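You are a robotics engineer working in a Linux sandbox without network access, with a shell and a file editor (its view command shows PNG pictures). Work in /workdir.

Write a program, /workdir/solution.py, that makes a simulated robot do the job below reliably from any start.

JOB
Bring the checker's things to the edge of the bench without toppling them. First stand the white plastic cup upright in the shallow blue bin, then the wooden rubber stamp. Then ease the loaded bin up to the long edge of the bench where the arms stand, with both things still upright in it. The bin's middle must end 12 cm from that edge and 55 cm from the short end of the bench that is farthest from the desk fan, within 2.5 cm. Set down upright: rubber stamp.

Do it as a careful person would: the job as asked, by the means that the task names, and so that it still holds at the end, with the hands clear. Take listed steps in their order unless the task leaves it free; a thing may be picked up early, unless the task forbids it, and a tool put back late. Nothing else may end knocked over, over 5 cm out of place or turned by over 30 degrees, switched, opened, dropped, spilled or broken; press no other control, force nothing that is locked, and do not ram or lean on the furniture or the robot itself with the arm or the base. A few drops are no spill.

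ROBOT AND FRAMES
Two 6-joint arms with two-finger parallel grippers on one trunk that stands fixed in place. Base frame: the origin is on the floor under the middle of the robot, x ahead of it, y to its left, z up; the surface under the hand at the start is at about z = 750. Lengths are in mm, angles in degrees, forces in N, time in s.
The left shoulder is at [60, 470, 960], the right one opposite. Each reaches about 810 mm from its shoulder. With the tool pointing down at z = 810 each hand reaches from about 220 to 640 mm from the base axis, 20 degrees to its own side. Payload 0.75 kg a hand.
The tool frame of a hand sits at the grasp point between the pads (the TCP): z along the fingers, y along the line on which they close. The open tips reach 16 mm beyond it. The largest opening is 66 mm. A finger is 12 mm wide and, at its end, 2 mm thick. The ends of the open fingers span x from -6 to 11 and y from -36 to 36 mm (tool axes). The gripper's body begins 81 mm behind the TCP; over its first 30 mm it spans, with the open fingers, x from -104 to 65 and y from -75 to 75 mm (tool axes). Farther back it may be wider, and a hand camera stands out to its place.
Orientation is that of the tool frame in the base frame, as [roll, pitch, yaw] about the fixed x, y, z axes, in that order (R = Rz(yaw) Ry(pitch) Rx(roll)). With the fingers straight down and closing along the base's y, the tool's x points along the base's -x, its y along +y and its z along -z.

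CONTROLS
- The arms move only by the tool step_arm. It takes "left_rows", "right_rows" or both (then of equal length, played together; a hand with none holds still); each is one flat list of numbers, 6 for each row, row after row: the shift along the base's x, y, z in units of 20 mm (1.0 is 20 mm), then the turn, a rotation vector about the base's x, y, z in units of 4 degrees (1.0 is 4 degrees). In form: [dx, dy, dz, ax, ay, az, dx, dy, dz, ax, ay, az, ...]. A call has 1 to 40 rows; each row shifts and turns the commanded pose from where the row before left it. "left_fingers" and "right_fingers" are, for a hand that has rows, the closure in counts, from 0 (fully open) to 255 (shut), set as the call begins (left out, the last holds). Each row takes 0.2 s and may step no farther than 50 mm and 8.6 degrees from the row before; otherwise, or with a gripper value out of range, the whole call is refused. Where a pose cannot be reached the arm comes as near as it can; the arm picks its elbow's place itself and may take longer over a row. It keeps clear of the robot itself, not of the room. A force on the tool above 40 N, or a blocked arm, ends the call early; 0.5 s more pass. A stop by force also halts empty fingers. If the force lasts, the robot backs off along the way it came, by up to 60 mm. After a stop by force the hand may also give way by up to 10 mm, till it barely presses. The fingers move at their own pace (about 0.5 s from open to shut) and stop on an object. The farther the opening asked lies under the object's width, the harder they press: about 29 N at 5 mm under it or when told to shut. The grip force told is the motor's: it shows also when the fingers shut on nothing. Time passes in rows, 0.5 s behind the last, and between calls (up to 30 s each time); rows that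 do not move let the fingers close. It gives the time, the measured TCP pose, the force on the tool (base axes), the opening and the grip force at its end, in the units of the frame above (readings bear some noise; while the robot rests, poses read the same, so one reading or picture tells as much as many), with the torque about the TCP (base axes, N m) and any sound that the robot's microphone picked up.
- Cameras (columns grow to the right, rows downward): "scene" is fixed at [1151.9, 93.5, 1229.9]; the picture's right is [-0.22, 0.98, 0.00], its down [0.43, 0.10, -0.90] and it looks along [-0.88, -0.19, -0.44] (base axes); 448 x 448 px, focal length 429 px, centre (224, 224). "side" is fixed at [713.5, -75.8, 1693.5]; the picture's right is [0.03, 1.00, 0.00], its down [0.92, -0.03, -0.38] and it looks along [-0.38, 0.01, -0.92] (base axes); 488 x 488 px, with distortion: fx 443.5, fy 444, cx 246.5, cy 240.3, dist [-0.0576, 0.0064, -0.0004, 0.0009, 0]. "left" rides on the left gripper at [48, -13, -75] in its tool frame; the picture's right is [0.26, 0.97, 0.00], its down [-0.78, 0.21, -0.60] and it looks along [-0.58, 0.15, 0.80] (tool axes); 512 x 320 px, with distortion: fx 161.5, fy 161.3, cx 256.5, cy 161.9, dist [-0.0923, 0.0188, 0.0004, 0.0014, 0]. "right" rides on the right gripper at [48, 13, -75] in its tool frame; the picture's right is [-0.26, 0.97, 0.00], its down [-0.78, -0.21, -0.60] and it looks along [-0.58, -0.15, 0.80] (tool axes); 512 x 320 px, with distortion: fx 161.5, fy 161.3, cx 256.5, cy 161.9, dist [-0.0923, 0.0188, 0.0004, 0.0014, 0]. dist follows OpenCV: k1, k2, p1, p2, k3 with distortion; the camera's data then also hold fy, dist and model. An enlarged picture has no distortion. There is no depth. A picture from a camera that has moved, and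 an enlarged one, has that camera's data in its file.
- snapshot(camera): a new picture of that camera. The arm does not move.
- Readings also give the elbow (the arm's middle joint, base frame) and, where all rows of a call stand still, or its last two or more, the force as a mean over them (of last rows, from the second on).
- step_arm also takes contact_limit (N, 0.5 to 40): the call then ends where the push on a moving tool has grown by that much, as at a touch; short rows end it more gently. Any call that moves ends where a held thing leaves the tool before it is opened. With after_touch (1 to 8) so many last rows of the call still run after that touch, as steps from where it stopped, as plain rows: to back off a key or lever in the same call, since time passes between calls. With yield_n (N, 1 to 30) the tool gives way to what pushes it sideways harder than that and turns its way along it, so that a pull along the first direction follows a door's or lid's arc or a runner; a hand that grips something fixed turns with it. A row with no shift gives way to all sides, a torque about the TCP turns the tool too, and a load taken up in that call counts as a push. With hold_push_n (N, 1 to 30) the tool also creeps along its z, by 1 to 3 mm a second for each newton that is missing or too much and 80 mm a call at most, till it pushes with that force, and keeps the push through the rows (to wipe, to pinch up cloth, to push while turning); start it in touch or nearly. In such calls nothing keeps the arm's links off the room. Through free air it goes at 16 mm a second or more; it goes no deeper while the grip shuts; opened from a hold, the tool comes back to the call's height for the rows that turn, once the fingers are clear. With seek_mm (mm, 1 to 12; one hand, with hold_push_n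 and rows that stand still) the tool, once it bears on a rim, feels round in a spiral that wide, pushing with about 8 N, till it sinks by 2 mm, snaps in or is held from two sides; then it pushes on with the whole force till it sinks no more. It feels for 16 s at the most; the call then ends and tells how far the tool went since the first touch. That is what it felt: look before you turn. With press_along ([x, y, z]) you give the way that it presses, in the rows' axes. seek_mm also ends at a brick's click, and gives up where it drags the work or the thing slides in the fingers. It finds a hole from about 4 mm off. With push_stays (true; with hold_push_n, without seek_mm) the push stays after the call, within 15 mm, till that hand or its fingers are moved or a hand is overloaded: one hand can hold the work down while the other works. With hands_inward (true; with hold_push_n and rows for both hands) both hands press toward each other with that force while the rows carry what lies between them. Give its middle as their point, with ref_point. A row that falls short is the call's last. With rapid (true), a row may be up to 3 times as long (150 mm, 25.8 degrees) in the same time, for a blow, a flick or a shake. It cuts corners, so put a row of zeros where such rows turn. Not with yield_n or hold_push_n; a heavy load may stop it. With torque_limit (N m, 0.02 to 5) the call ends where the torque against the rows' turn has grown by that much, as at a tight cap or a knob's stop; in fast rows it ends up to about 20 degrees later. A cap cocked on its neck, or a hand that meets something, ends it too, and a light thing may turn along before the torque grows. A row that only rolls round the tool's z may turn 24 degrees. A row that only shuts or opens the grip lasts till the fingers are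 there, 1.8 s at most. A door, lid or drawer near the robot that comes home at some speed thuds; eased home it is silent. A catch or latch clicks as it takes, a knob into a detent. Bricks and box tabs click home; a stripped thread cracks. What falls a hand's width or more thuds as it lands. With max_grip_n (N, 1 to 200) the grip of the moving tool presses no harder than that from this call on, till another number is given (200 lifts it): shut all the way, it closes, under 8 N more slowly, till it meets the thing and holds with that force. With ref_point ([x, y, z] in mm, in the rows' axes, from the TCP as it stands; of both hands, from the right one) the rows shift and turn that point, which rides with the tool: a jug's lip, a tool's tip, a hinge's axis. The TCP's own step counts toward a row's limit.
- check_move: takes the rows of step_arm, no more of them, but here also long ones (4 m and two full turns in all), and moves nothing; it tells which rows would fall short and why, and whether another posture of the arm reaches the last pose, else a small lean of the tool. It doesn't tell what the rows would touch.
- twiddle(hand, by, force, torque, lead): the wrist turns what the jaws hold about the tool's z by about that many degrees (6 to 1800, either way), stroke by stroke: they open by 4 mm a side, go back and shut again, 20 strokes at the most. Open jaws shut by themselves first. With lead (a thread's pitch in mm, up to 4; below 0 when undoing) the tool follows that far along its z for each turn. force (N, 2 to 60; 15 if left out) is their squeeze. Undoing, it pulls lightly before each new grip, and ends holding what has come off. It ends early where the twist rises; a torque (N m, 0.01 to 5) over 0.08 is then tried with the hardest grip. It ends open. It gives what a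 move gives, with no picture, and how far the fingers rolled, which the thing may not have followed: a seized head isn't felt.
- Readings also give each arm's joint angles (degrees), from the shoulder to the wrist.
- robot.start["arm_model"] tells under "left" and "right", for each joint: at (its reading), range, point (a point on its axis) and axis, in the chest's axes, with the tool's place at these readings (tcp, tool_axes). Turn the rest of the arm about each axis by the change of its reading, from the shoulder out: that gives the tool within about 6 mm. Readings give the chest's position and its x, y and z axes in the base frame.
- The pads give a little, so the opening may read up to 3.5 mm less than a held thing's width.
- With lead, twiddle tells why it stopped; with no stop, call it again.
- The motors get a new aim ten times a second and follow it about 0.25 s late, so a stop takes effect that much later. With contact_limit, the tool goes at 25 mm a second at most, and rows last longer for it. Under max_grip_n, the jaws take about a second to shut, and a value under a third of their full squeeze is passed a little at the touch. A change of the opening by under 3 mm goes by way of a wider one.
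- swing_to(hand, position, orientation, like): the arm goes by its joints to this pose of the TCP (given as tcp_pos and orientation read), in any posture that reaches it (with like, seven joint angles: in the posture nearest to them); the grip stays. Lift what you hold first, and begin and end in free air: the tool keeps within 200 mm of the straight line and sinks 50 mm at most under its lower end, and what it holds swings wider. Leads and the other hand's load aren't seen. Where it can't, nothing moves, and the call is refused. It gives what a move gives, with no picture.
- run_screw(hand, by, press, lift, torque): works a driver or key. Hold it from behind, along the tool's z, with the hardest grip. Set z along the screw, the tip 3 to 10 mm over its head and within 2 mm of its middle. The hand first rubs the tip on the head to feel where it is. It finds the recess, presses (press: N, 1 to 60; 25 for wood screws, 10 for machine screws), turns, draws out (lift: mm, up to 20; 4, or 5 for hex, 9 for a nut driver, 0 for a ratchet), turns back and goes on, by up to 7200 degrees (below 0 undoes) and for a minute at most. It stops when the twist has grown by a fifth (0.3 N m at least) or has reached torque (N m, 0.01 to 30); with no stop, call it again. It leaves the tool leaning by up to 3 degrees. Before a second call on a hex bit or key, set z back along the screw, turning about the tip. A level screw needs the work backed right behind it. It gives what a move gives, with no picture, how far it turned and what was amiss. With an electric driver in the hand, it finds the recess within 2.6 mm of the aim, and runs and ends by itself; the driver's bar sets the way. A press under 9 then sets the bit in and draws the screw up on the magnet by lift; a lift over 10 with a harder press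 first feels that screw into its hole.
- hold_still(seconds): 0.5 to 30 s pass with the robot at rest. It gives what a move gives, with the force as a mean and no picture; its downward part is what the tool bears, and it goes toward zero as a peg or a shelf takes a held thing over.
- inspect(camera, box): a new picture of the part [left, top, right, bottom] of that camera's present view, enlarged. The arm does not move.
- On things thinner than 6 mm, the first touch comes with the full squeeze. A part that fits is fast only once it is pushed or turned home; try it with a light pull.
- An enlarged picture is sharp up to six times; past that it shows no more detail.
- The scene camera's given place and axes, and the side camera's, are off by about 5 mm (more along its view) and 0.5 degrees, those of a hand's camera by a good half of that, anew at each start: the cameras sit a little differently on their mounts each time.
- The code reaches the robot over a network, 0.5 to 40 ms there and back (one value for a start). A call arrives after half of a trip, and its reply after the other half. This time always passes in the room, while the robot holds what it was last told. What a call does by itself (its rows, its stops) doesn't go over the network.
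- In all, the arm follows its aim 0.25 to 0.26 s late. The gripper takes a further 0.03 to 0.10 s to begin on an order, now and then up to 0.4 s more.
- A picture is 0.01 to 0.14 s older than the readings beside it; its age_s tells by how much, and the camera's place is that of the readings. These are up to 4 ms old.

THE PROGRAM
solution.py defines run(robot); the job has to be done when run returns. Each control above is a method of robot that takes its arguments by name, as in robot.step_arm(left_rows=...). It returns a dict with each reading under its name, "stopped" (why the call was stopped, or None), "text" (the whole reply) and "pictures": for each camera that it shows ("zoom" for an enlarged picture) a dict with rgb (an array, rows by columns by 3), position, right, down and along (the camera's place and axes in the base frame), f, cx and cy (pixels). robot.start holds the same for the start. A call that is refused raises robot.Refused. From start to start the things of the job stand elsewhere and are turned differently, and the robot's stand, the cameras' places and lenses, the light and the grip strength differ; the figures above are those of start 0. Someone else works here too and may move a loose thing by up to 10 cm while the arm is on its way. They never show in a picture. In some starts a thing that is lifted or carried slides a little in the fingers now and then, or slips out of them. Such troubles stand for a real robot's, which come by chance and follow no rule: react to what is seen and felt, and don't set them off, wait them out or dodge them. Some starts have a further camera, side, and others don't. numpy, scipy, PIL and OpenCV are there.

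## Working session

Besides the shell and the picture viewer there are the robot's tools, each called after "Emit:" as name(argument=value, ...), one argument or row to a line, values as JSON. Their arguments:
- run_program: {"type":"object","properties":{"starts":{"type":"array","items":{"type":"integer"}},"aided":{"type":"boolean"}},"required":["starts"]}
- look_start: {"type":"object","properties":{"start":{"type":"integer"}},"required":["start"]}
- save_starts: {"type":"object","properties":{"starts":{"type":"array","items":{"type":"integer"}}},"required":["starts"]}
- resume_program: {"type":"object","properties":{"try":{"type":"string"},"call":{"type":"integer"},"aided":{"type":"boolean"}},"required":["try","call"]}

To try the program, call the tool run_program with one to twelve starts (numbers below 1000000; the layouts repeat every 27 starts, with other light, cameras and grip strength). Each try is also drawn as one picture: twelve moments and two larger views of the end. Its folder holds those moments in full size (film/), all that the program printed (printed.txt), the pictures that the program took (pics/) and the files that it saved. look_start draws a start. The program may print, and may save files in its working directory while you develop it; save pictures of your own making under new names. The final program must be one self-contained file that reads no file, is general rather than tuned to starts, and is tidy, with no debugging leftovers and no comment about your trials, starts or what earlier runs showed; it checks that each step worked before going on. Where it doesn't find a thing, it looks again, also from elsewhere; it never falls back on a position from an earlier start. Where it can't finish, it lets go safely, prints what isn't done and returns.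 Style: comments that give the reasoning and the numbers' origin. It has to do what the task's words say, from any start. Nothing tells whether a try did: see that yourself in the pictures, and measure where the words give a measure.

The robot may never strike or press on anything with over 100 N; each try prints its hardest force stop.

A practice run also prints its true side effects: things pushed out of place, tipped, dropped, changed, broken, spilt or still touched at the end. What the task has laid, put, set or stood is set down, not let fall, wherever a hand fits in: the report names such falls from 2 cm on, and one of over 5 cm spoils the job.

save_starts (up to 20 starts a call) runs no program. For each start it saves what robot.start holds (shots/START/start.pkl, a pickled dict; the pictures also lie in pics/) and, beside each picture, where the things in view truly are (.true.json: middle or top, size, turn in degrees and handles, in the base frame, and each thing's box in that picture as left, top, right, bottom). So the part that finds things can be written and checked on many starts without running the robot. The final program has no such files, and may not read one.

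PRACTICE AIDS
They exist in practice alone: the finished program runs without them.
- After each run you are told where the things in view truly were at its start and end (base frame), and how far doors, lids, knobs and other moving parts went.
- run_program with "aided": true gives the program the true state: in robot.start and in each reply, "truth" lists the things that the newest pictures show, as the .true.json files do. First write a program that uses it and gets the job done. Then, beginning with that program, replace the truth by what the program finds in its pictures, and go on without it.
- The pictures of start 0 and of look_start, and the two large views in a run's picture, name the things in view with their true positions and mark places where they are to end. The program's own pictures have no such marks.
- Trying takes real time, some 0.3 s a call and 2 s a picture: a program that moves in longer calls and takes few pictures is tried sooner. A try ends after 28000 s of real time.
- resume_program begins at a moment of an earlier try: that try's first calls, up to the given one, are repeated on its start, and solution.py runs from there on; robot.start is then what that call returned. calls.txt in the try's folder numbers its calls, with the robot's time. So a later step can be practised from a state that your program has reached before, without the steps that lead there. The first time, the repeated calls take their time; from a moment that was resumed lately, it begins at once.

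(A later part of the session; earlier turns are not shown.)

```bash
cd /workdir && cat src/p7_plan.py
```

```text
# Upper arm and forearm add up to 606 mm; at 597 the elbow is still bent by 20 degrees.
STRETCH = 597.0
# With the TCP this high the fingertips pass 30 mm over a standing cup.
TRAVEL_Z = 900.0
# This far back from a grip the fingertips are just clear of the thing.
NEAR = 36.0
# The jaws' opening round a thing: 12 mm or more to either side of what they grip.
OPENING = {CUP: 36.0, STAMP: 60.0, BIN: 40.0}
# Carried this high, a thing passes 20 mm over the cup, the tallest thing about the bin.
CARRY = CUP_TOP + 20
TURNS = turn(np.outer(np.radians(np.arange(0, 360, 15)), UP))

# A pose of the tool. Costs are squared shares of what is comfortable, so that they can be added up.
Way = collections.namedtuple("Way", "cost arm R p")


def gripper_points(gap):
    """Points on the fingers, which thicken toward their roots, and on the near end of the gripper's body."""
    points = []
    for z in np.arange(16, -81, -8):
        swell = min((16 - z) / 56, 1)
        points += list(itertools.product((-6 - 6 * swell, 1, 8 + 8 * swell),
                                         np.outer((-1, 1), (gap / 2, gap / 2 + 3 + 19 * swell)).ravel(), [z]))
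    body = itertools.product(np.linspace(-104, 65, 9), np.linspace(-75, 75, 8), (-81, -111))
    return np.array(points + list(body))


def cup_radius(height):
    """The radius of the middle of the cup's wall, which is 1.6 mm thick."""
    return CUP_RADIUS - 0.8 - (CUP_TOP - height) * np.tan(CUP_TAPER)


def distance_to(thing, points):
    """Roughly how far each point is from the thing; the cup and the bin are hollow."""
    local = thing.local(points)
    if thing.shape is BIN:
        beyond = (np.abs(local[:, :2]) - BIN_SIZE / 2).max(1)
        walls = np.maximum(np.abs(beyond + BIN_LIP / 2) - BIN_LIP / 2, local[:, 2] - BIN_TOP)
        return np.minimum(walls, np.maximum(beyond, local[:, 2] - BIN_FLOOR))
    if thing.shape is CUP:
        beyond = np.hypot(local[:, 0], local[:, 1]) - cup_radius(local[:, 2])
        return np.maximum(np.abs(beyond), np.abs(local[:, 2] - CUP_TOP / 2) - CUP_TOP / 2)
    return np.min([(local @ faces[:, :3].T + faces[:, 3]).max(1) for faces in thing.shape.faces], 0)


def clearance(points, things):
    """The least distance of the points from the bench, the robot's table and the things."""
    gaps = [points[:, 2] - BENCH_Z, np.maximum(points[:, 0] - TABLE_X, points[:, 2] - TABLE_Z)]
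    return np.min(gaps + [distance_to(thing, points) for thing in things])


def way_back(thing):
    """The direction in which the fingers leave a thing: out of the cup's mouth, else upward."""
    return thing.R[:, 2] if thing.shape is CUP else UP


def hover_over(p, lift=2 * NEAR, back=UP):
    return np.r_[(p + NEAR * back)[:2], max(p[2] + lift, TRAVEL_Z)]


def choose(arm, options, gap, things, lift=2 * NEAR, back=UP):
    """The cheapest of the options (cost, R, p) that the arm reaches, also from above, without touching the things."""
    if not options:
        return None
    cost, R, p = map(np.array, zip(*options))
    above = np.array([hover_over(each, lift, back) for each in p])
    stretch = np.maximum(*(np.linalg.norm(each - WRIST * R[:, :, 2] - arm.shoulder, axis=1) for each in (p, above)))
    outward = np.arctan2(*(p - arm.shoulder).T[1::-1])
    roll = wrapped(np.arctan2(-R[:, 0, 1], R[:, 1, 1]) - outward)
    # A stretched arm sags, and a rolled wrist is near its limit.
    cost = cost + 3 * ramp(stretch, 540, STRETCH) ** 2 + (roll / np.radians(90)) ** 2
    hand = gripper_points(gap)
    path = np.array([0 * back, 0.4 * NEAR * back, 0.8 * NEAR * back, NEAR * back + 15 * UP])
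    for k in np.argsort(cost):
        # 5 mm is twice the error of the taught arm; 8 degrees leave each joint room for corrections.
        if (stretch[k] < STRETCH and abs(roll[k]) < np.radians(150)
                and clearance((hand @ R[k].T + p[k] + path[:, None]).reshape(-1, 3), things) > 5
                and arm.solve([R[k], R[k]], [p[k], above[k]])[1].min() > 8):
            return Way(cost[k], arm, R[k], p[k])
    return None


def cheapest(ways):
    return min(filter(None, ways), key=lambda way: way.cost, default=None)


def grips_on(thing):
    """Poses (cost, R, p) of the tool in the thing's frame. Tilting the tool lengthens its reach."""
    for tilt in (0, 10, 20, 30, 40):
        R, cost = pointing(0, tilt), (tilt / 20) ** 2
        if thing.shape is STAMP:
            # The knob lies 5 mm behind the TCP, which leaves it 21 mm of pad.
            yield cost, R, KNOB_HEIGHT * UP + 5 * R[:, 2]
        else:
            # The cup is wider than the jaws open, so they pinch its wall, with either finger inside.
            height = CUP_TOP - 12
            for side in (1, -1):
                yield cost, turn([-side * CUP_TAPER, 0, 0]) @ R, np.array([0, side * cup_radius(height), height])


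def plan_setting(arm, shape, R, p, spots, others):
    """The best way to stand a thing, held at (R, p) in its own frame, on one of the spots (cost, place)."""
    options = [(cost, about @ R, spot + about @ p) for cost, spot in spots for about in TURNS]
    return choose(arm, options, OPENING[shape], others, CARRY)


def grips_toward(arms, thing, spots, others):
    """The grips (ways in the thing's frame) with which a hand can stand the thing on one of the spots."""
    grips = []
    for arm, (cost, R, p) in itertools.product(arms, grips_on(thing)):
        setting = plan_setting(arm, thing.shape, R, p, spots, others)
        if setting:
            grips.append(Way(cost + setting.cost, arm, R, p))
    return grips


def plan_taking(thing, grips, others):
    """The best way to take the thing with one of the grips, turned about the thing's axis as suits the arm."""
    return cheapest(choose(arm, [(cost, thing.R @ about @ R, thing.placed(about @ p)) for about in TURNS],
                           OPENING[thing.shape], others, back=way_back(thing)) for cost, arm, R, p in grips)


def room_round(spot, things):
    """The room between the things and a cup, the wider of the two, stood on the spot."""
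    return min([distance_to(thing, spot + lathe([(34, 15), (34, 40)], 12)).min() for thing in things], default=np.inf)


def spots_in_bin(shape, bin_, others):
    """Places on the bin's floor, 15 mm or more from its walls. Each thing is best in its own half, near the robot."""
    best = bin_.p + [-20, -70 if shape is CUP else 70, BIN_FLOOR]
    spots = []
    for offset in itertools.product(range(-40, 41, 20), range(-88, 89, 22), [BIN_FLOOR]):
        spot = bin_.placed(offset)
        room = room_round(spot, [other for other in others if other is not bin_])
        if room > 20:
            spots.append((np.sum((spot - best) ** 2) / 70 ** 2 + 2 * ramp(room, 60, 20), spot))
    return spots


def plan_transfer(arms, thing, onward, others, lane_x):
    """How to take the thing, and where on the bench to stand it first (None if one of the onward grips can take it).

    Such relay spots lie in the bare lane along the near edge that the bin is to slide through."""
    direct = plan_taking(thing, onward, others)
    # Gripping twice is worth it only if it spares the arm both its full stretch and a steep tilt.
    detour = 7
    if direct and direct.cost < detour:
        return direct, None
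    spots = []
    for x, y in itertools.product((lane_x - 20, lane_x + 30), range(-200, 201, 50)):
        spot = np.array([x, y, BENCH_Z])
        if room_round(spot, others) > 40:
            again = plan_taking(Thing(thing.shape, np.eye(3), spot), onward, others)
            if again:
                spots.append((again.cost + detour, spot))
    relay = plan_taking(thing, grips_toward(arms, thing, spots, others), others)
    best = cheapest([direct, relay])
    if best is None:
        raise Trouble(f"no hand can bring the {thing.shape.name} to the bin")
    return best, None if best is direct else spots


def pinches_on(bin_, shift):
    """Poses (cost, R, p) that pinch the bin's rim. Best is to pull it by its leading wall, in line with its middle."""
    for k, sign in itertools.product((0, 1), (1, -1)):
        normal, along = sign * bin_.R[:, k], bin_.R[:, 1 - k]
        for offset, flip, tilt in itertools.product(range(-75, 76, 15), (1, -1), range(-20, 31, 10)):
            place = normal * (BIN_SIZE[k] - BIN_LIP) / 2 + along * offset
            lever = np.cross(place, unit(shift))[2]
            cost = (lever / 25) ** 2 + 6 * (place @ shift < 0) + (tilt / 20) ** 2
            if cost < 12:
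                yaw = np.degrees(np.arctan2(*(flip * normal)[1::-1])) - 90
                yield cost, pointing(yaw, tilt), bin_.p + place + (BIN_TOP - 12) * UP


def plan_slide(arms, bin_, goal, things):
    """How to pinch the bin, and how far to slide it: first out from among the things behind, then along the edge."""
    shift = np.r_[goal - bin_.p[:2], 0]
    toward_robot = min((sign * bin_.R[:, k] for k in (0, 1) for sign in (1, -1)), key=lambda axis: axis[0])
    if shift @ toward_robot > 40:
        shift = toward_robot * (shift @ toward_robot)
    # If no hand reaches all the way with ease, one goes part of it.
    plans = []
    for arm, share in itertools.product(arms, (1, 0.75, 0.5, 0.3)):
        options = [(cost + 12 * (1 - share), R, p) for cost, R, p in pinches_on(bin_, shift)
                   if np.linalg.norm(p + share * shift - WRIST * R[:, 2] - arm.shoulder) < STRETCH]
        way = choose(arm, options, OPENING[BIN], things)
        if way:
            plans.append((way, share * shift))
    if not plans:
        raise Trouble("no hand can slide the bin")
    return min(plans, key=lambda plan: plan[0].cost)
```

```bash
cd /workdir && cat src/p8_job.py
```

```text
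# The part of the bench in which the hands can work.
WORK_LOW, WORK_HIGH = np.array([190.0, -650.0]), np.array([700.0, 650.0])
# A thing that is really there matches over 0.6 of its outline, a chance likeness about 0.4.
SEEN = 0.5
# What the opening reads on the cup's wall, the stamp's knob and the bin's rim; shut on nothing it reads 0.
GRIPPED = {CUP: (1.0, 12.0), STAMP: (12.0, 34.0), BIN: (3.0, 22.0)}
# An idle hand waits here, beside the work and out of the cameras' way.
PARK = np.array([310.0, 560.0, 1060.0])
# The job allows the bin 25 mm; most of that is kept for the error of the map.
GOAL_WITHIN, GOAL_ALLOWED = 7.0, 18.0


class Job:
    """Does, again and again, the first step that the pictures show as not yet done."""

    def __init__(self, robot):
        self.room = Room(robot)
        self.arms = list(self.room.arms.values())
        self.things = {}
        self.goal = None
        # While the fingers are on a thing: its shape, the way it was taken, and its pose in tool axes.
        self.gripped = self.taken = self.held = None

    # Seeing

    def others(self, shape):
        return [thing for other, thing in self.things.items() if other is not shape]

    def locate(self, shape, views, anywhere=False):
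        """Finds the thing in the views, near where it was or anywhere. Gives whether it did."""
        views, last = among(self.others(shape), views), self.things.get(shape)
        found = []
        if last:
            # Someone may move it by 100 mm, and it may fall over from there.
            found = [fit(last, views)] + search(shape, views, last.middle[:2] - 160, last.middle[:2] + 160)
        if anywhere:
            found += search(shape, views, WORK_LOW, WORK_HIGH)

        def belief(thing):
            """Having tipped or gone far needs better evidence than having stayed."""
            if last is None:
                return thing.quality - 0.1 * (thing.tilt > 45)
            gone = np.linalg.norm(thing.middle - last.middle)
            return thing.quality - 0.1 * (thing.tilt > last.tilt + 45) - np.interp(gone, (3, 10, 160, 400), (0, 0.04, 0.06, 0.12))

        best = max(found, key=belief, default=None)
        if best is None or belief(best) < SEEN:
            return False
        if shape is BIN and last:
            self.shift_bin(best.p - last.p)
        self.things[shape] = best
        return True

    def shift_bin(self, shift):
        """Notes that the bin has moved, with what stands in it."""
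        bin_ = self.things[BIN]
        for shape, thing in self.things.items():
            if over_bin(bin_, thing.middle) and thing.lowest < BENCH_Z + 15:
                self.things[shape] = thing.moved(np.eye(3), shift)

    def look_at(self, shape, arm):
        """Finds the thing anew. Gives how far it is from where it was last seen."""
        last = self.things[shape]
        # A thing that is just being moved shows at another place in each picture, so there are several tries.
        for _ in range(3):
            if self.locate(shape, self.room.pictures(arm)):
                return np.linalg.norm(self.things[shape].middle - last.middle)
        raise Trouble(f"the {shape.name} is not where it was")

    def look_over(self):
        """Finds all three things from above, from more and more viewpoints."""
        for arm in self.arms:
            self.rise(arm)
        views = []
        for k, pose in enumerate(((370, 170, 1060), (470, 190, 1060), (380, 400, 1060), (520, 330, 1040, 0, 15))):
            views += self.room.from_both_hands(*pose) + self.room.pictures()
            missing = [shape.name for shape in (BIN, CUP, STAMP) if not self.locate(shape, views, anywhere=k > 1)]
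            if not missing:
                return
        raise Trouble("not to be seen: " + ", ".join(missing))

    def get_bearings(self, height):
        """Maps the bench, and finds the things and the bin's goal on it."""
        views = self.room.survey(height)
        # Tilted back, the hand cameras see the bench's near edge.
        for y in (480, 150):
            views += self.room.from_both_hands(330, y, height - 20, 0, -20)
        self.things = {}
        self.locate(BIN, views, anywhere=True)
        if self.locate(CUP, views, anywhere=True):
            self.room.balance(views, lambda own: white_on(self.things[CUP], own))
        self.locate(STAMP, views, anywhere=True)
        self.goal = find_goal(views, side_without_fan(self.room))
        if len(self.things) < 3:
            self.look_over()

    def see_in_hand(self, arm):
        """Checks that the thing is still in the hand and finds how it has slid. Gives the pictures."""
        shape, views = self.gripped, self.room.pictures(arm)
        R, p = arm.pose
        thing = self.held.moved(R, p)
        self.things[shape] = thing
        self.check_grip(arm)
        # Between flat pads it can slide along them and swing about the closing line, and hardly any other way.
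        shifts = [np.r_[axis, 0, 0, 0] for axis in (R * [4, 1, 5]).T]
        twists = np.radians([R[:, 0], 6 * R[:, 1], 4 * thing.R[:, 2]])
        give = np.r_[shifts, np.c_[np.cross(twists, thing.middle - p), twists]].T
        seen = among(self.others(shape), views)
        best = fit(thing, seen, (8, 5, 3, 3), give)
        # A longer slide is out of that fit's reach, so it is tried from lower and swung poses too.
        for drop, swing in itertools.product((0, 10), np.radians((-12, 0, 12))):
            swung = turn(swing * R[:, 1])
            other = fit(thing.moved(swung, p - swung @ p - drop * UP), seen, (8, 5, 3, 3), give)
            if other.quality > best.quality + 0.05:
                best = other
        self.things[shape], self.held = best, best.moved(R.T, -R.T @ p)
        return views

    # Handling

    def rise(self, arm):
        R, p = arm.pose
        if p[2] < TRAVEL_Z - 10:
            arm.move(R, hover_over(p, 0), speed=120, tries=2)

    def park(self, arm):
        self.rise(arm)
        place = PARK * [1, arm.side, 1]
        if arm.off(pointing(0), place) > 40:
            arm.move(pointing(0), place, speed=220, tries=1)

    def holds(self, arm):
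        low, high = GRIPPED[self.gripped]
        return low < arm.gap < high

    def check_grip(self, arm):
        if not self.holds(arm):
            raise Trouble(f"the {self.gripped.name} is not in the grip")

    def take(self, shape, way):
        """Grips the thing. Gives False, with nothing touched, if it was moved meanwhile."""
        _, arm, R, p = way
        for other in self.arms:
            if other is not arm:
                self.park(other)
        planned, back = self.things[shape], way_back(self.things[shape])
        arm.fingers(OPENING[shape])
        arm.move(R, hover_over(p, back=back), within=5)
        # The hand waits till the thing lies still; small errors it takes up, else the grip is planned anew.
        for _ in range(6):
            if self.look_at(shape, arm) < 2.5:
                break
        for distance, speed, within in ((NEAR, 100, 3), (0, 60, 2)):
            error = self.things[shape].middle - planned.middle
            if np.linalg.norm(error) > 15:
                self.rise(arm)
                return False
            arm.move(R, p + error + distance * back, speed, within)
            if self.look_at(shape, arm) > 6:
                self.withdraw(arm, back)
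                return False
        p = p + self.things[shape].middle - planned.middle
        if arm.off(R, p) > 2.5:
            arm.move(R, p, speed=60, within=2)
        R, p = arm.pose
        self.gripped, self.taken = shape, Way(0, arm, R, p)
        self.held = self.things[shape].moved(R.T, -R.T @ p)
        arm.fingers(0)
        self.check_grip(arm)
        return True

    def withdraw(self, arm, back):
        R, p = arm.pose
        arm.move(R, p + NEAR * back, speed=60, tries=1)
        arm.move(R, hover_over(p, back=back), speed=120, tries=1)

    def release(self):
        shape, arm, self.gripped = self.gripped, self.taken.arm, None
        arm.fingers(OPENING[shape])
        self.withdraw(arm, way_back(self.things[shape]))

    def upright_grip(self):
        """The tool's pose in the frame of the held thing, stood upright with the tool facing forward."""
        R = self.held.R.T
        R = turn(-yaw_of(R) * UP) @ R
        return R, -R @ self.held.p

    def carry(self, shape, arm, relay_spots):
        """Lifts the gripped thing and stands it in the bin, or on one of the relay spots if there are any."""
        R, p = arm.pose
        arm.move(R, p + 25 * UP, speed=60)
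        self.see_in_hand(arm)
        arm.move(R, np.r_[p[:2], BENCH_Z + self.upright_grip()[1][2] + CARRY], speed=120)
        # The spot is chosen anew as long as the bin turns out to have been moved.
        for _ in range(5):
            bin_, others = self.things[BIN], self.others(shape)
            grip_R, grip_p = self.upright_grip()
            way = plan_setting(arm, shape, grip_R, grip_p, relay_spots or spots_in_bin(shape, bin_, others), others)
            if way is None:
                raise Trouble(f"there is no way to set the {shape.name} down")
            about = way.R @ grip_R.T
            spot = way.p - about @ grip_p
            arm.move(way.R, way.p + CARRY * UP, speed=150, within=6)
            if not self.locate(BIN, self.see_in_hand(arm)):
                self.look_at(BIN, arm)
            if np.linalg.norm(self.things[BIN].p - bin_.p) < 5:
                break
        else:
            raise Trouble("the bin does not come to rest")
        # It stops 20 mm above the floor for a look, aims 1 mm under it, and lets go only once the foot is down.
        for height, speed, within in ((20, 80, 3), (-1, 40, 2), (-1, 40, 2), (-1, 40, 2)):
            grip_R, grip_p = self.upright_grip()
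            arm.move(about @ grip_R, spot + about @ grip_p + height * UP, speed, within, tries=3)
            self.see_in_hand(arm)
            if self.things[shape].lowest < spot[2] + 3 and self.things[shape].tilt < 5:
                break
        if self.things[shape].lowest > spot[2] + 8:
            raise Trouble(f"the {shape.name} does not come down")
        standing = self.things[shape]
        self.things[shape] = shape.resting((0, 0, 0), yaw_of(standing.R), standing.middle[:2], spot[2])
        self.release()
        self.look_at(shape, arm)

    def bring_to_bin(self, shape):
        thing, bin_, others = self.things[shape], self.things[BIN], self.others(shape)
        onward = grips_toward(self.arms, thing, spots_in_bin(shape, bin_, others), others)
        if not onward:
            # The bin has been pushed out of reach, so it is drawn back a little, if nothing stands in its way.
            nearer = bin_.moved(np.eye(3), np.array([-60.0, 0, 0]))
            if any(over_bin(nearer, each.middle, 70) and not over_bin(bin_, each.middle) for each in self.things.values()):
                raise Trouble(f"no hand can stand the {shape.name} in the bin")
            self.slide_bin(nearer.p[:2])
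            return
        way, relay_spots = plan_transfer(self.arms, thing, onward, others, self.goal[0])
        if self.take(shape, way):
            self.carry(shape, way.arm, relay_spots)

    def slide_bin(self, goal):
        """Pinches the bin's rim and slides it over the cloth, slowly enough that nothing in it rocks."""
        way, shift = plan_slide(self.arms, self.things[BIN], goal, list(self.things.values()))
        if not self.take(BIN, way):
            return
        _, arm, R, p = self.taken
        # In legs of 45 mm the soft arm stays on the line; 1 mm of lift keeps it from leaning on the rim.
        legs = int(np.linalg.norm(shift) / 45) + 1
        for leg in range(1, legs + 1):
            before = arm.pose[1]
            arm.move(R, p + shift * leg / legs + UP, speed=50, within=4 if leg == legs else 15)
            self.shift_bin((arm.pose[1] - before) * [1, 1, 0])
            self.check_grip(arm)
        self.release()
        self.look_over()

    def let_go(self):
        """After a trouble: a thing still in the hand goes back where it was taken, and the hand opens and rises."""
        if self.gripped is None:
            return
        shape, (_, arm, R, p) = self.gripped, self.taken
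        try:
            arm.fingers(0)
            now_R, now_p = arm.pose
            if shape is not BIN:
                self.things[shape] = self.held.moved(now_R, now_p)
            if shape is not BIN and self.holds(arm) and np.linalg.norm(now_p - p) > 5:
                top = max(now_p[2], p[2] + CARRY)
                arm.move(now_R, np.r_[now_p[:2], top], speed=100)
                arm.move(R, np.r_[p[:2], top], speed=120, within=5)
                sunk = floor_under(self.things[BIN], p[:2]) - self.held.moved(R, p).lowest
                arm.move(R, p + sunk * UP, speed=60, within=3)
                self.things[shape] = self.held.moved(*arm.pose)
        finally:
            self.release()

    # The job

    def stands_in_bin(self, shape):
        if shape not in self.things or BIN not in self.things:
            return False
        thing = self.things[shape]
        return thing.tilt < 10 and over_bin(self.things[BIN], thing.p, -BIN_LIP - 10)

    def bin_within(self, distance):
        return self.goal is not None and BIN in self.things and np.linalg.norm(self.things[BIN].p[:2] - self.goal) < distance

    def work(self):
        """Three steps would do; the rest of the rounds are for relays, moved things and second tries."""
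        troubles, unsure = 0, False
        for _ in range(24):
            try:
                if self.goal is None:
                    self.get_bearings(1080 + 30 * (troubles % 3))
                elif unsure:
                    self.let_go()
                    self.look_over()
                elif not self.stands_in_bin(CUP):
                    self.bring_to_bin(CUP)
                elif not self.stands_in_bin(STAMP):
                    self.bring_to_bin(STAMP)
                elif not self.bin_within(GOAL_WITHIN):
                    self.slide_bin(self.goal)
                else:
                    return
                unsure = False
            except Trouble as trouble:
                print("Looking again:", trouble)
                troubles, unsure = troubles + 1, True
                if troubles == 8:
                    return

    def finish(self):
        """Clears the hands and tells how the job stands."""
        try:
            self.let_go()
            for arm in self.arms:
                self.park(arm)
        except Trouble as trouble:
            print("The hands may not be clear:", trouble)
        undone = [f"the {shape.name} does not stand in the bin" for shape in (CUP, STAMP) if not self.stands_in_bin(shape)]
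        if not self.bin_within(GOAL_ALLOWED):
            undone.append("the bin is not at its place")
        print("Not done: " + "; ".join(undone) if undone else "Done: cup and stamp stand in the bin at the bench's edge.")


def run(robot):
    job = Job(robot)
    try:
        job.work()
    finally:
        job.finish()
```

```bash
cd /workdir && cat src/p6_bench.py && cat show.py slides.py t24.py dev.py && tail -60 runs/011_start46/log.txt
```

```text
def fan_evidence(view):
    """How fan-like each place on the bench looks in this view (0 to 1).

    The fan is a white foot 170 mm across, with the pink cloth round it and blue blades 265 mm above it."""
    places = np.stack(np.meshgrid(np.arange(250, 1000, 15.0), np.arange(-1300, 1300, 15.0), BENCH_Z), -1).reshape(-1, 3)
    red, yellow, _ = view.tints

    def share(image, profile):
        uv = view.project(places[:, None] + lathe(profile, 12))
        seen = view.shows(uv, view.clear)
        return (sample(image.astype(np.float32), uv) * seen).sum(1) / np.maximum(seen.sum(1), 6 * len(profile))

    foot = share(likeness(view, CUP), [(40, 25), (65, 20)])
    cloth = share(ramp(red, 0.04, 0.1), [(110, 0), (135, 0)])
    blades = share(ramp(red + yellow, -0.12, -0.3), [(r, z) for r in (20, 50) for z in (205, 235, 265, 295)])
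    # The cloth is half pink, and wires and gaps leave a third of the head blue.
    return np.minimum(foot, np.minimum(cloth / 0.5, blades / 0.33))


def edge_points(mosaic, starts, outward):
    """Where the cloth gives way to the floor, going outward from each of these points in a lane 60 mm wide."""
    lane = np.outer(np.arange(700), outward)[:, None] + np.outer(np.arange(-30, 31, CELL), [-outward[1], outward[0]])
    points = []
    for start in starts:
        cells = (start + lane - PLAN_ORIGIN)[..., ::-1] / CELL
        # The median across the lane ignores the print; where most of the lane is unseen it is not a number.
        light = np.where(sample(mosaic.valid.astype(np.float32), cells) < 1, np.nan, sample(mosaic.light, cells))
        profile = np.sort(light, 1)[:, light.shape[1] // 2]
        # Pink and white are equally bright in their red. The floor is darker by 0.35 or more and,
        # unlike a dark thing on the bench, stays so for the next 160 mm.
        beyond = np.fmax.reduce(np.lib.stride_tricks.sliding_window_view(profile[18:], 160), 1)
        drops = np.flatnonzero(profile[:len(beyond)] - beyond > 0.22)
        if len(drops):
            # Shade on the cloth draws the drop out inward, so the edge is taken two thirds of the way down.
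            stretch = profile[drops[0]:drops[0] + 26]
            lower = stretch < (stretch[0] + 2 * np.nanmin(stretch)) / 3
            points.append(start + (drops[0] + lower.argmax() - 0.5) * outward)
    return np.reshape(points, (-1, 2))


def line_through(points, normals):
    """The line (outward normal, offset) with one of these normals that many points lie on, to within 4 mm."""
    offsets = np.array(normals) @ points.T
    agree = np.clip(1 - ((offsets[:, :, None] - offsets[:, None]) / 4) ** 2, 0, 1)
    support = agree.sum(2)
    if support.max(initial=0) < 4:
        raise Trouble("the bench's edge is not to be seen")
    k = support.max(1).argmax()
    # Tape along the edge can make a second line farther in, so of two strong lines the outer one counts.
    i = np.where(support[k] > 0.6 * support.max(), offsets[k], -np.inf).argmax()
    return normals[k], np.median(offsets[k, np.abs(offsets[k] - offsets[k, i]) < 6])


GOAL_FROM_EDGE, GOAL_FROM_END = 120.0, 550.0
# The robot's own table: its front edge and its top.
TABLE_X, TABLE_Z = 165.0, 838.0


def side_without_fan(room):
    """+1 if the fan stands at the bench's right end, -1 if at its left. Each hand looks out toward its own end."""
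    evidence = []
    for pose in ((340, 430, 1100, 58, 55), (330, 560, 1110, 52, 52), (380, 480, 1130, 40, 55), (300, 520, 1130, 70, 50)):
        evidence.append([fan_evidence(view) for view in room.from_both_hands(*pose)])
        # Averaged place by place, since chance likenesses do not line up from two viewpoints.
        left, right = np.mean(evidence, 0).max(1)
        if len(evidence) > 1 and max(left, right) > 0.45 and min(left, right) < 0.7 * max(left, right):
            return 1 if right > left else -1
    raise Trouble("the fan is not to be seen")


def find_goal(views, side):
    """Where the bin's middle is to end, from the bench's near edge and its end on the given side."""
    mosaic = Mosaic(views)
    # The robot faces the bench, to within 3 degrees, and the bench is square-cornered.
    points = edge_points(mosaic, [(450, y) for y in range(-570, 571, 30)], np.array([-1, 0]))
    normals = [-np.array([np.cos(a), np.sin(a)]) for a in np.radians(np.arange(-3, 3.01, 0.1))]
    near, edge = line_through(points[points[:, 0] > TABLE_X + 10], normals)
    outward = side * np.array([near[1], -near[0]])
    points = edge_points(mosaic, [(edge - depth) * near + 400 * outward for depth in range(45, 400, 30)], outward)
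    _, end = line_through(points, [outward])
    return (edge - GOAL_FROM_EDGE) * near + (end - GOAL_FROM_END) * outward
from dev import *
SH={s.name:s for s in(CUP,STAMP,BIN)}
def load_look(run,n):
    tag,D,T=pickle.load(open(f'runs/{run}/look{n:02d}.pkl','rb'));V=[]
    if isinstance(D,int): V=load_look(run,D)[0]; D=[]
    for d in D:
        v=View.__new__(View); v.__dict__.update(d); v.bin=None; c=d.get('clear')
        if v.rgb.ndim<3: v.rgb=cv2.imdecode(v.rgb,1); c=np.unpackbits(c)[:v.rgb[...,0].size].reshape(v.rgb.shape[:2])>0
        v.balance(np.array(v.white)); v.clear=v.clear if c is None else c; V.append(v)
    return V,[Thing(SH[a],R,p,q) for a,R,p,q in T]
if __name__=='__main__':
    ims=[]
    for a in sys.argv[1:]:
        run,ns=a.split(':')
        for n in ns.split(','):
            V,T=load_look(run,int(n)); T=T[:1]
            r=[draw(V[0],T,1)]+[draw(v,T,2,160) if T else cv2.resize(v.rgb[...,::-1],(320,320)) for v in V[1:] if v.camera in('scene','side')][:2]
            ims.append(np.hstack(r+[np.zeros((320,320,3),np.uint8)]*(3-len(r))))
    mont(ims,1 if len(ims)<4 else 2,'v/a.png')
import glob,re,sys,numpy as np
for f in sorted(glob.glob('runs/%s*/log.txt'%sys.argv[1])):
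    out=[];last=None;z=None
    for l in open(f):
        nums=lambda s:np.array([float(x) for x in re.findall(r'-?\d+\.?\d*',s)])
        if ' way ' in l: out.append('| '+l.split()[4][0]+' t'+l.split('tilt')[1].split()[0]); last=None
        if ' take True' in l and len(out) and last is None: out.append('F%.0f'%float(l.split()[-1])); first=True; last=0
        if ' hand ' in l and 'look' in l: name=l.split()[4]
        if '  held' in l:
            a=re.findall(r'\[([^\]]*)\]',l); p,ax=nums(a[0]),nums(a[1]); low=float(l.split('low')[1])
            g=p+ax/57.3*(62 if name=='stamp' else 88)   # gripped point in tool axes
            out.append('%s(%.0f,%.0f)'%(name[0] if first else '',g[0],g[2])); first=False
        if 'STOPPED' in l: out.append('STOP')
        if ' take False' in l: out.append('moved')
        if ' slide ' in l: last=0; out.append(''); break
    print(f[5:-8],' '.join(out))
from dev import *
rng=np.random.default_rng(int(sys.argv[1])); MOVE=float(sys.argv[2])
def d(w): return '%s %.1f t%d y%d'%(w.arm.name[0],w.cost,round(np.degrees(np.arccos(min(1,-w.R[2,2])))),np.degrees(yaw_of(w.R)))
for s in range(27):
    T=truth(s); b=T['bare bench strip']; sx,sy=b.get('centre',b.get('top'))[:2]; goal=np.array([sx-10,sy+230.])
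    class Rb: start=pickle.load(open(f'shots/{s}/start.pkl','rb'))
    arms=list(Room(Rb).arms.values())
    mk=lambda sh,n: sh.resting((0,0,0),np.radians(T[n]['yaw']),np.array(T[n]['centre'][:2]),750)
    th={BIN:mk(BIN,'shallow bin'),CUP:mk(CUP,'reject cup'),STAMP:mk(STAMP,'rubber stamp')}
    out=[];t=time.time()
    if MOVE:
        sh=[CUP,STAMP,BIN][s%3] if len(sys.argv)<4 else globals()[sys.argv[3]]
        while 1:
            a=rng.uniform(0,7); m=th[sh].moved(np.eye(3),MOVE*np.array([np.cos(a),np.sin(a),0]))
            U=dict(th);U[sh]=m
            if m.p[0]>sx-90 and not any(over_bin(U[BIN],U[k].p,45) for k in(CUP,STAMP)): break
        th[sh]=m; out.append('%s %s'%(sh.name,m.p[:2].round()))
    try:
        for sh in(CUP,STAMP):
            for k in range(4):
                ot=[x for k_,x in th.items() if k_ is not sh]
                on=grips_toward(arms,th[sh],spots_in_bin(sh,th[BIN],ot),ot)
                if not on:
                    w,sf=plan_slide(arms,th[BIN],th[BIN].p[:2]-[60,0],list(th.values())); out.append('pull:'+d(w)+' %d'%np.linalg.norm(sf)); b0=th[BIN]
                    th={k_:x.moved(np.eye(3),sf) if over_bin(b0,x.middle) else x for k_,x in th.items()}; continue
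                w,rel=plan_transfer(arms,th[sh],on,ot,goal[0])
                held=th[sh].moved(w.R.T,-w.R.T@w.p); R=held.R.T; R=turn(-yaw_of(R)*UP)@R; p=-R@held.p
                put=plan_setting(w.arm,sh,R,p,rel or spots_in_bin(sh,th[BIN],ot),ot)
                th[sh]=held.moved(put.R,put.p); out.append(sh.name[0]+':'+d(w)+(' RELAY %s'%th[sh].p[:2].round() if rel else ''))
                if not rel: break
        for k in range(5):
            if np.linalg.norm(th[BIN].p[:2]-goal)<7: break
            w,sf=plan_slide(arms,th[BIN],goal,list(th.values())); out.append('b:'+d(w)+' %d'%np.linalg.norm(sf))
            th={k_:x.moved(np.eye(3),sf) for k_,x in th.items()}
    except Trouble as e: out.append('!!! '+str(e))
    print(s,*out,round(time.time()-t),sep=' | ')
import glob,pickle,sys,time
exec(''.join(open(f).read() for f in sorted(glob.glob('/workdir/src/p[0-9]*.py'))))
from mont import mont
from lst import truth
np.set_printoptions(precision=1,suppress=True,linewidth=200)
def draw(v,things,k=2,crop=None):
    im=cv2.resize(v.rgb[...,::-1],None,fx=k,fy=k,interpolation=cv2.INTER_CUBIC)
    for t in things:
        for u in v.project(outline(t,v)[0]): cv2.circle(im,tuple(np.rint((u+.5)*k-.5).astype(int).tolist()),1,(0,0,255),-1)
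    if crop:
        u=np.rint(np.clip(v.project(things[0].middle)*k,crop,v.size*k-crop)).astype(int); im=im[u[1]-crop:u[1]+crop,u[0]-crop:u[0]+crop]
    return im
def yaw_t(t): return np.degrees(np.arctan2(t.R[1,0],t.R[0,0]))
def load_views(path):
    V=[]
    for d in pickle.load(open(path,'rb')):
        v=View.__new__(View); v.__dict__.update(d); V.append(v)
    return V
 503  reg right [-0.7 -0.3 -0.5] [ 0.1 -0.  -0.1]
 505 look 79 ok bin [ 545.6 -152.1  750. ] tilt 0.0 yaw -0.3 q 0.68;
 505 look 80 ok cup [ 504.9 -215.4  754. ] tilt 0.0 yaw 4.3 q 0.85;
 506 look 81 MISS stamp stamp [395.5  13.9 882.7] tilt 2.8 yaw 11.0 q 0.84;
 509  reg left [ 0.2 -0.5  0.2] [ 0.  0. -0.]
 510  reg right [0.1 0.2 0.4] [ 0. -0. -0.]
 512 look 82 ok bin [ 545.6 -152.1  750. ] tilt 0.0 yaw -0.3 q 0.68;
 514 look 83 ok cup [ 504.1 -215.6  754. ] tilt 0.0 yaw -11.2 q 0.84;
 518 look 84 MISS stamp stamp [395.5  13.9 882.7] tilt 2.8 yaw 11.0 q 0.84;
 523  reg left [-0.4  0.3  0.3] [ 0. -0. -0.]
 523  reg right [-0.3 -0.3  0.1] [ 0.1 -0.1 -0. ]
 526 look 85 ok bin [ 545.4 -152.2  750. ] tilt 0.0 yaw -0.3 q 0.68;
 529 look 86 ok cup [ 504.1 -215.6  754. ] tilt 0.0 yaw 1.9 q 0.83;
 533 look 87 MISS stamp stamp [395.5  13.9 882.7] tilt 2.8 yaw 11.0 q 0.84;
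 533 TROUBLE not to be seen: stamp
 540  reg left [ 0.1 -0.3  0.2] [-0.   0.1 -0.1]
 540  reg right [ 0.4  0.  -0.4] [ 0.  -0.  -0.1]
 542 look 88 ok bin [ 546.4 -152.2  750. ] tilt 0.0 yaw -0.3 q 0.66;
 542 look 89 ok cup [ 504.8 -215.4  754. ] tilt 0.0 yaw 2.6 q 0.86;
 543 look 90 MISS stamp stamp [395.5  13.9 882.7] tilt 2.8 yaw 11.0 q 0.84;
 546  reg left [-0.2  0.7 -0.4] [-0.   0.1  0.1]
 547  reg right [-0.9 -0.2  0.2] [ 0.1 -0.1 -0. ]
 548 look 91 ok bin [ 546.  -152.2  750. ] tilt 0.0 yaw -0.2 q 0.67;
 549 look 92 ok cup [ 504.9 -215.4  754. ] tilt 0.0 yaw -4.1 q 0.85;
 550 look 93 MISS stamp stamp [395.5  13.9 882.7] tilt 2.8 yaw 11.0 q 0.84;
 553  reg left [ 0.7 -0.1  0.1] [ 0.1  0.1 -0. ]
 553  reg right [ 0.5  0.  -0.1] [-0.   0.1 -0. ]
 555 look 94 ok bin [ 545.8 -152.   750. ] tilt 0.0 yaw -0.3 q 0.68;
 557 look 95 ok cup [ 504.1 -215.6  754. ] tilt 0.0 yaw -4.0 q 0.84;
 561 look 96 MISS stamp stamp [395.5  13.9 882.7] tilt 2.8 yaw 11.0 q 0.84;
 567  reg left [-0.5  0.2 -0. ] [ 0. -0.  0.]
 567  reg right [-0.4  0.3 -0.3] [ 0.  -0.   0.1]
 570 look 97 ok bin [ 545.5 -152.2  750. ] tilt 0.0 yaw -0.4 q 0.68;
 572 look 98 ok cup [ 504.5 -215.5  754. ] tilt 0.0 yaw -13.0 q 0.83;
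 578 look 99 MISS stamp stamp [395.5  13.9 882.7] tilt 2.8 yaw 11.0 q 0.84;
 578 TROUBLE not to be seen: stamp
 586  reg left [ 0.3 -0.2 -0.2] [-0.   0.1  0. ]
 586  reg right [ 0.3 -0.2 -0.5] [ 0.  -0.  -0.1]
 588 look 100 ok bin [ 545.9 -152.2  750. ] tilt 0.0 yaw -0.3 q 0.66;
 588 look 101 ok cup [ 504.4 -215.4  754. ] tilt 0.0 yaw 1.7 q 0.86;
 589 look 102 MISS stamp stamp [395.5  13.9 882.7] tilt 2.8 yaw 11.0 q 0.84;
 592  reg left [-0.1  0.8 -0.7] [-0.   0.1  0.1]
 593  reg right [-1.  -0.2 -0.7] [ 0.1 -0.1 -0. ]
 594 look 103 ok bin [ 545.9 -152.3  750. ] tilt 0.0 yaw -0.2 q 0.68;
 595 look 104 ok cup [ 505.  -215.4  754. ] tilt 0.0 yaw 2.8 q 0.84;
 596 look 105 MISS stamp stamp [395.5  13.9 882.7] tilt 2.8 yaw 11.0 q 0.84;
 600  reg left [ 0.6 -0.4  0.1] [ 0. -0. -0.]
 601  reg right [-0.1  0.2  0.3] [ 0.   0.1 -0. ]
 603 look 106 ok bin [ 545.6 -152.1  750. ] tilt 0.0 yaw -0.3 q 0.68;
 605 look 107 ok cup [ 504.  -215.6  754. ] tilt 0.0 yaw -3.9 q 0.84;
 610 look 108 MISS stamp stamp [395.5  13.9 882.7] tilt 2.8 yaw 11.0 q 0.84;
 617  reg left [-0.3 -0.  -0.2] [-0. -0.  0.]
 618  reg right [-0.1  0.6 -0.2] [ 0.  -0.   0.1]
 620 look 109 ok bin [ 545.4 -152.3  750. ] tilt 0.0 yaw -0.4 q 0.66;
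 623 look 110 ok cup [ 504.2 -215.7  754. ] tilt 0.0 yaw -25.5 q 0.83;
 628 look 111 MISS stamp stamp [395.5  13.9 882.7] tilt 2.8 yaw 11.0 q 0.84;
 628 TROUBLE not to be seen: stamp
 633  move left [ 310.  560. 1060.] [7.1 1.3 4.3] [-0.9 -0.5  0.3]
 635  move right [ 310. -560. 1060.] [ 4.8 -2.   0.3] [ 0.8  0.1 -0.2]
 635 END bin [ 545.4 -152.3  750. ] tilt 0.0 yaw -0.4 q 0.66; cup [ 504.2 -215.7  754. ] tilt 0.0 yaw -25.5 q 0.83; stamp [395.5  13.9 882.7] tilt 2.8 yaw 11.0 q 0.84; goal [356.4  79.6] MB 334
```

```bash
cd /workdir && python3 slides.py 01 | tail -70; ls runs/011_start46 runs/011_start46/film
```

```text
010_start12 | r t11 F33 c(0,2) (2,2) (3,1) (3,1) | r t40 F32 s(-0,-5) (-1,-3) (2,-5) (1,-4) (1,-4) 
010_start15 | r t11 F26 c(3,3) (4,3) (4,3) (4,3) | l t30 F26 s(-1,-8) (-1,-5) (-2,-5) (-1,-5) 
010_start16 | r t4 moved | r t4 F33 c(3,2) (3,1) (3,1) (3,1) | r t30 F33 s(-2,-7) (-2,-7) (-1,-6) (-1,-6) 
010_start17 | r t11 F20 c(1,3) (2,3) (2,2) (2,2) | l t30 F20 s(-1,-4) (-3,-3) (-4,-2) (-4,-2) 
010_start7 | r t11 F33 c(2,3) (3,3) (3,2) (3,2) | r t30 F33 s(-0,-4) (-1,-3) (-2,-2) (-2,-3) 
010_start9 | r t20 F23 c(1,1) (2,6) (2,5) (2,5) | r t40 F23 s(1,-5) (2,-4) (2,-4) (2,-5) 
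011_start18 | r t11 moved | r t11 F26 c(-1,3) (-0,3) (1,2) (1,2) | l t20 F26 s(-1,-4) (-1,-4) (-2,-3) (-3,-2) 
011_start20 | r t20 F33 c(-0,-1) (0,-0) (0,-2) (0,-1) | l t0 F33 s(1,-6) (3,-1) (3,-1) (2,-1) | r t30 F33 s(-0,-7) (-1,-5) (-1,-5) (-1,-7) 
011_start22 | r t11 moved | r t11 F33 c(0,-1) (0,-1) (0,-0) (1,-0) | l t0 F33 s(0,-7) (1,-1) (2,-0) (2,-1) | r t20 F33 s(-0,-8) (-0,-8) (-1,-8) (-0,-8) 
011_start23 | r t4 F33 c(3,2) (5,3) (4,3) (4,2) | l t0 F33 s(-1,-7) (-0,-5) (0,-6) (1,-7) | r t20 F33 s(-0,-6) (4,1) (4,1) (4,1) 
011_start24 | r t20 moved | r t20 F33 c(2,1) (2,1) (1,1) (1,1) | l t20 F34 s(-1,-6) (-2,-5) (-3,-5) (-2,-6) 
011_start25 | r t11 F33 c(1,1) (2,1) (3,1) (3,1) | l t20 F33 s(2,-5) (1,-5) (-0,-4) (-1,-4) 
011_start26 | r t4 F33 c(1,3) (2,3) (2,2) (3,2) | r t20 F33 s(-1,-8) (-2,-6) (-2,-6) (-2,-6) 
011_start28 | r t4 F29 c(3,3) (4,4) (5,3) (4,3) | l t0 F30 s(-1,-7) (-0,-6) (-0,-7) (-1,-7) | r t20 F28 s(-2,-7) (-2,-6) (-3,-6) (-3,-6) 
011_start46 | r t4 moved | r t4 F25 c(2,1) (3,2) (3,1) (3,1) | l t0 F25 s(-1,-5) (0,-0) (-0,-0) (-0,-0) | r t20 F25 s(7,6) STOP
011_start48 | r t30 moved | r t30 F33 c(0,1) (-0,-0) (-1,-2) (-1,-2) (-2,-2) (-2,-2) | l t20 F33 s(2,2) (1,2) (1,2) (2,1) (2,0) 
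runs/011_start46:
calls.txt
film
film.png
log.txt
look01.pkl
look02.pkl
look03.pkl
look04.pkl
look05.pkl
look06.pkl
look07.pkl
look08.pkl
look09.pkl
look10.pkl
look100.pkl
look101.pkl
look102.pkl
look103.pkl
look104.pkl
look105.pkl
look106.pkl
look107.pkl
look108.pkl
look109.pkl
look11.pkl
look110.pkl
look111.pkl
look12.pkl
look13.pkl
look14.pkl
look15.pkl
look16.pkl
look17.pkl
look18.pkl
look19.pkl
look20.pkl
look21.pkl
look22.pkl
look23.pkl
look24.pkl
look25.pkl
look26.pkl
look27.pkl
look28.pkl
look29.pkl
look30.pkl
look31.pkl
look32.pkl
look33.pkl
look34.pkl
look35.pkl
look36.pkl
look37.pkl
look38.pkl
look39.pkl
look40.pkl
look41.pkl
look42.pkl
look43.pkl
look44.pkl
look45.pkl
look46.pkl
look47.pkl
look48.pkl
look49.pkl
look50.pkl
look51.pkl
look52.pkl
look53.pkl
look54.pkl
look55.pkl
look56.pkl
look57.pkl
look58.pkl
look59.pkl
look60.pkl
look61.pkl
look62.pkl
look63.pkl
look64.pkl
look65.pkl
look66.pkl
look67.pkl
look68.pkl
look69.pkl
look70.pkl
look71.pkl
look72.pkl
look73.pkl
look74.pkl
look75.pkl
look76.pkl
look77.pkl
look78.pkl
look79.pkl
look80.pkl
look81.pkl
look82.pkl
look83.pkl
look84.pkl
look85.pkl
look86.pkl
look87.pkl
look88.pkl
look89.pkl
look90.pkl
look91.pkl
look92.pkl
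look93.pkl
look94.pkl
look95.pkl
look96.pkl
look97.pkl
look98.pkl
look99.pkl
pics
printed.txt
solution.py

runs/011_start46/film:
00_0s.png
01_61s.png
02_87s.png
03_119s.png
04_160s.png
05_210s.png
06_283s.png
07_315s.png
08_345s.png
09_375s.png
10_406s.png
11_441s.png
```

```bash
cd /workdir && grep -n "" runs/011_start46/log.txt | sed -n '118,190p' | cut -c1-170; grep -n "" runs/011_start46/calls.txt | sed -n '125,160p' | cut -c1-200
```

```text
118: 277 look 29 ok cup [ 504.6 -215.4  754. ] tilt 0.0 yaw 3.2 q 0.85;
119: 278 look 30 MISS stamp stamp [395.5  13.9 882.7] tilt 2.8 yaw 11.0 q 0.84;
120: 281  reg left [-0.6  0.8 -0.8] [-0.   0.1  0. ]
121: 282  reg right [-0.7 -0.5 -0.6] [ 0.1 -0.1 -0.1]
122: 286 look 31 ok bin [ 546.  -152.4  750. ] tilt 0.0 yaw -0.2 q 0.68;
123: 287 look 32 ok cup [ 504.6 -215.5  754. ] tilt 0.0 yaw -11.1 q 0.85;
124: 288 look 33 MISS stamp stamp [395.5  13.9 882.7] tilt 2.8 yaw 11.0 q 0.84;
125: 293  reg left [ 0.3 -0.4  0.4] [ 0.  -0.1 -0. ]
126: 294  reg right [0.1 0.3 0.2] [0.  0.1 0. ]
127: 297 look 34 ok bin [ 545.5 -152.1  750. ] tilt 0.0 yaw -0.4 q 0.68;
128: 300 look 35 ok cup [ 503.9 -215.7  754. ] tilt 0.0 yaw -15.3 q 0.84;
129: 307 look 36 MISS stamp stamp [395.5  13.9 882.7] tilt 2.8 yaw 11.0 q 0.84;
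130: 316  reg left [-0.9  0.3 -0.2] [ 0.1 -0.1  0.1]
131: 317  reg right [-0.2 -0.4 -0.6] [-0.  0. -0.]
132: 321 look 37 ok bin [ 545.4 -152.2  750. ] tilt 0.0 yaw -0.4 q 0.68;
133: 326 look 38 ok cup [ 503.9 -215.6  754. ] tilt 0.0 yaw 10.8 q 0.83;
134: 336 look 39 MISS stamp stamp [395.5  13.9 882.7] tilt 2.8 yaw 11.0 q 0.84;
135: 336 TROUBLE not to be seen: stamp
136: 350  reg left [ 0.4 -0.1  0.4] [-0.1  0.1 -0. ]
137: 352  reg right [-0.1  0.2 -0.5] [-0.  -0.1 -0.1]
138: 353 look 40 ok bin [ 546.6 -152.2  750. ] tilt 0.0 yaw -0.3 q 0.66;
139: 354 look 41 ok cup [ 504.7 -215.5  754. ] tilt 0.0 yaw -2.6 q 0.86;
140: 355 look 42 MISS stamp stamp [395.5  13.9 882.7] tilt 2.8 yaw 11.0 q 0.84;
141: 357  reg left [ 0.   1.2 -0.9] [0.  0.1 0.1]
142: 359  reg right [-1.  -0.2 -0.5] [ 0. -0. -0.]
143: 361 look 43 ok bin [ 545.6 -152.1  750. ] tilt 0.0 yaw -0.3 q 0.68;
144: 362 look 44 ok cup [ 504.9 -215.4  754. ] tilt 0.0 yaw -11.7 q 0.85;
145: 363 look 45 MISS stamp stamp [395.5  13.9 882.7] tilt 2.8 yaw 11.0 q 0.84;
146: 368  reg left [ 0.5 -0.7 -0.2] [ 0.   0.1 -0.1]
147: 368  reg right [0.4 0.  0.2] [-0.  0.  0.]
148: 371 look 46 ok bin [ 545.7 -152.3  750. ] tilt 0.0 yaw -0.3 q 0.68;
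149: 373 look 47 ok cup [ 504.8 -215.4  754. ] tilt 0.0 yaw -16.8 q 0.83;
150: 378 look 48 MISS stamp stamp [395.5  13.9 882.7] tilt 2.8 yaw 11.0 q 0.84;
151: 384  reg left [-0.9  0.2 -0.4] [-0.   0.1  0.1]
152: 385  reg right [-0.4  0.2 -0.5] [ 0.  -0.1  0.1]
153: 388 look 49 ok bin [ 545.4 -152.2  750. ] tilt 0.0 yaw -0.4 q 0.68;
154: 391 look 50 ok cup [ 504.8 -215.5  754. ] tilt 0.0 yaw 11.9 q 0.83;
155: 397 look 51 MISS stamp stamp [395.5  13.9 882.7] tilt 2.8 yaw 11.0 q 0.84;
156: 397 TROUBLE not to be seen: stamp
157: 405  reg left [ 0.  -0.3 -0.6] [-0.   0.1 -0. ]
158: 405  reg right [ 0.5 -0.2 -0.2] [-0.  -0.1 -0.1]
159: 407 look 52 ok bin [ 545.7 -152.1  750. ] tilt 0.0 yaw -0.3 q 0.66;
160: 408 look 53 ok cup [ 504.8 -215.4  754. ] tilt 0.0 yaw 13.5 q 0.86;
161: 409 look 54 MISS stamp stamp [395.5  13.9 882.7] tilt 2.8 yaw 11.0 q 0.84;
162: 412  reg left [ 0.1  0.5 -0.8] [-0.   0.2 -0. ]
163: 413  reg right [-0.6 -0.5 -0.5] [ 0.1 -0.1 -0.1]
164: 414 look 55 ok bin [ 546.  -152.4  750. ] tilt 0.0 yaw -0.2 q 0.67;
165: 415 look 56 ok cup [ 504.7 -215.5  754. ] tilt 0.0 yaw 2.2 q 0.85;
166: 416 look 57 MISS stamp stamp [395.5  13.9 882.7] tilt 2.8 yaw 11.0 q 0.84;
167: 419  reg left [ 0.5 -0.5  0.4] [ 0.  -0.1  0. ]
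168: 420  reg right [0.1 0.3 0.5] [0. 0. 0.]
169: 422 look 58 ok bin [ 545.7 -152.1  750. ] tilt 0.0 yaw -0.3 q 0.67;
170: 424 look 59 ok cup [ 504.  -215.7  754. ] tilt 0.0 yaw -21.8 q 0.84;
171: 428 look 60 MISS stamp stamp [395.5  13.9 882.7] tilt 2.8 yaw 11.0 q 0.84;
172: 434  reg left [-0.6  0.2 -0.3] [ 0.1 -0.1  0.1]
173: 435  reg right [-0.4 -0.3 -0.3] [ 0.1 -0.1 -0. ]
174: 438 look 61 ok bin [ 545.4 -152.2  750. ] tilt 0.0 yaw -0.4 q 0.68;
175: 440 look 62 ok cup [ 504.5 -215.7  754. ] tilt 0.0 yaw -24.5 q 0.83;
176: 445 look 63 MISS stamp stamp [395.5  13.9 882.7] tilt 2.8 yaw 11.0 q 0.84;
177: 445 TROUBLE not to be seen: stamp
178: 453  reg left [0.3 0.3 0.1] [-0.   0.1  0. ]
179: 454  reg right [ 0.1 -0.2 -0.1] [-0.  -0.1 -0.1]
180: 456 look 64 ok bin [ 545.6 -152.2  750. ] tilt 0.0 yaw -0.4 q 0.66;
181: 456 look 65 ok cup [ 504.8 -215.4  754. ] tilt 0.0 yaw -27.5 q 0.86;
182: 457 look 66 MISS stamp stamp [395.5  13.9 882.7] tilt 2.8 yaw 11.0 q 0.84;
183: 460  reg left [-0.4  0.6 -0.2] [-0.1  0.  -0. ]
184: 461  reg right [-0.8 -0.7  0. ] [ 0.  -0.1 -0.1]
185: 462 look 67 ok bin [ 545.6 -152.1  750. ] tilt 0.0 yaw -0.3 q 0.66;
186: 463 look 68 ok cup [ 504.8 -215.4  754. ] tilt 0.0 yaw -4.4 q 0.85;
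187: 464 look 69 MISS stamp stamp [395.5  13.9 882.7] tilt 2.8 yaw 11.0 q 0.84;
188: 467  reg left [ 0.2 -0.2  0.4] [-0.1 -0.   0. ]
189: 467  reg right [ 0.5  0.6 -0. ] [0.  0.1 0. ]
190: 470 look 70 ok bin [ 545.6 -152.1  750. ] tilt 0.0 yaw -0.3 q 0.68;
125:125 146.5 s snapshot
126:126 146.6 s snapshot
127:127 151.8 s step_arm
128:128 153.3 s step_arm
129:129 158.4 s step_arm
130:130 159.6 s step_arm
131:131 159.6 s snapshot
132:132 160.0 s snapshot
133:133 160.1 s snapshot
134:134 163.1 s step_arm
135:135 164.3 s step_arm
136:136 164.3 s snapshot
137:137 164.7 s snapshot
138:138 164.8 s snapshot
139:139 168.1 s step_arm
140:140 169.2 s step_arm
141:141 170.3 s step_arm
142:142 171.5 s step_arm
143:143 171.5 s snapshot
144:144 171.8 s snapshot
145:145 171.8 s snapshot
146:146 173.7 s step_arm
147:147 174.9 s step_arm
148:148 176.0 s step_arm
149:149 177.2 s step_arm
150:150 178.7 s step_arm
151:151 180.7 s step_arm
152:152 182.4 s step_arm
153:153 182.4 s snapshot
154:154 182.7 s snapshot
155:155 182.8 s snapshot
156:156 185.4 s step_arm
157:157 187.0 s step_arm
158:158 188.4 s step_arm
159:159 190.1 s step_arm
160:160 192.3 s step_arm
```

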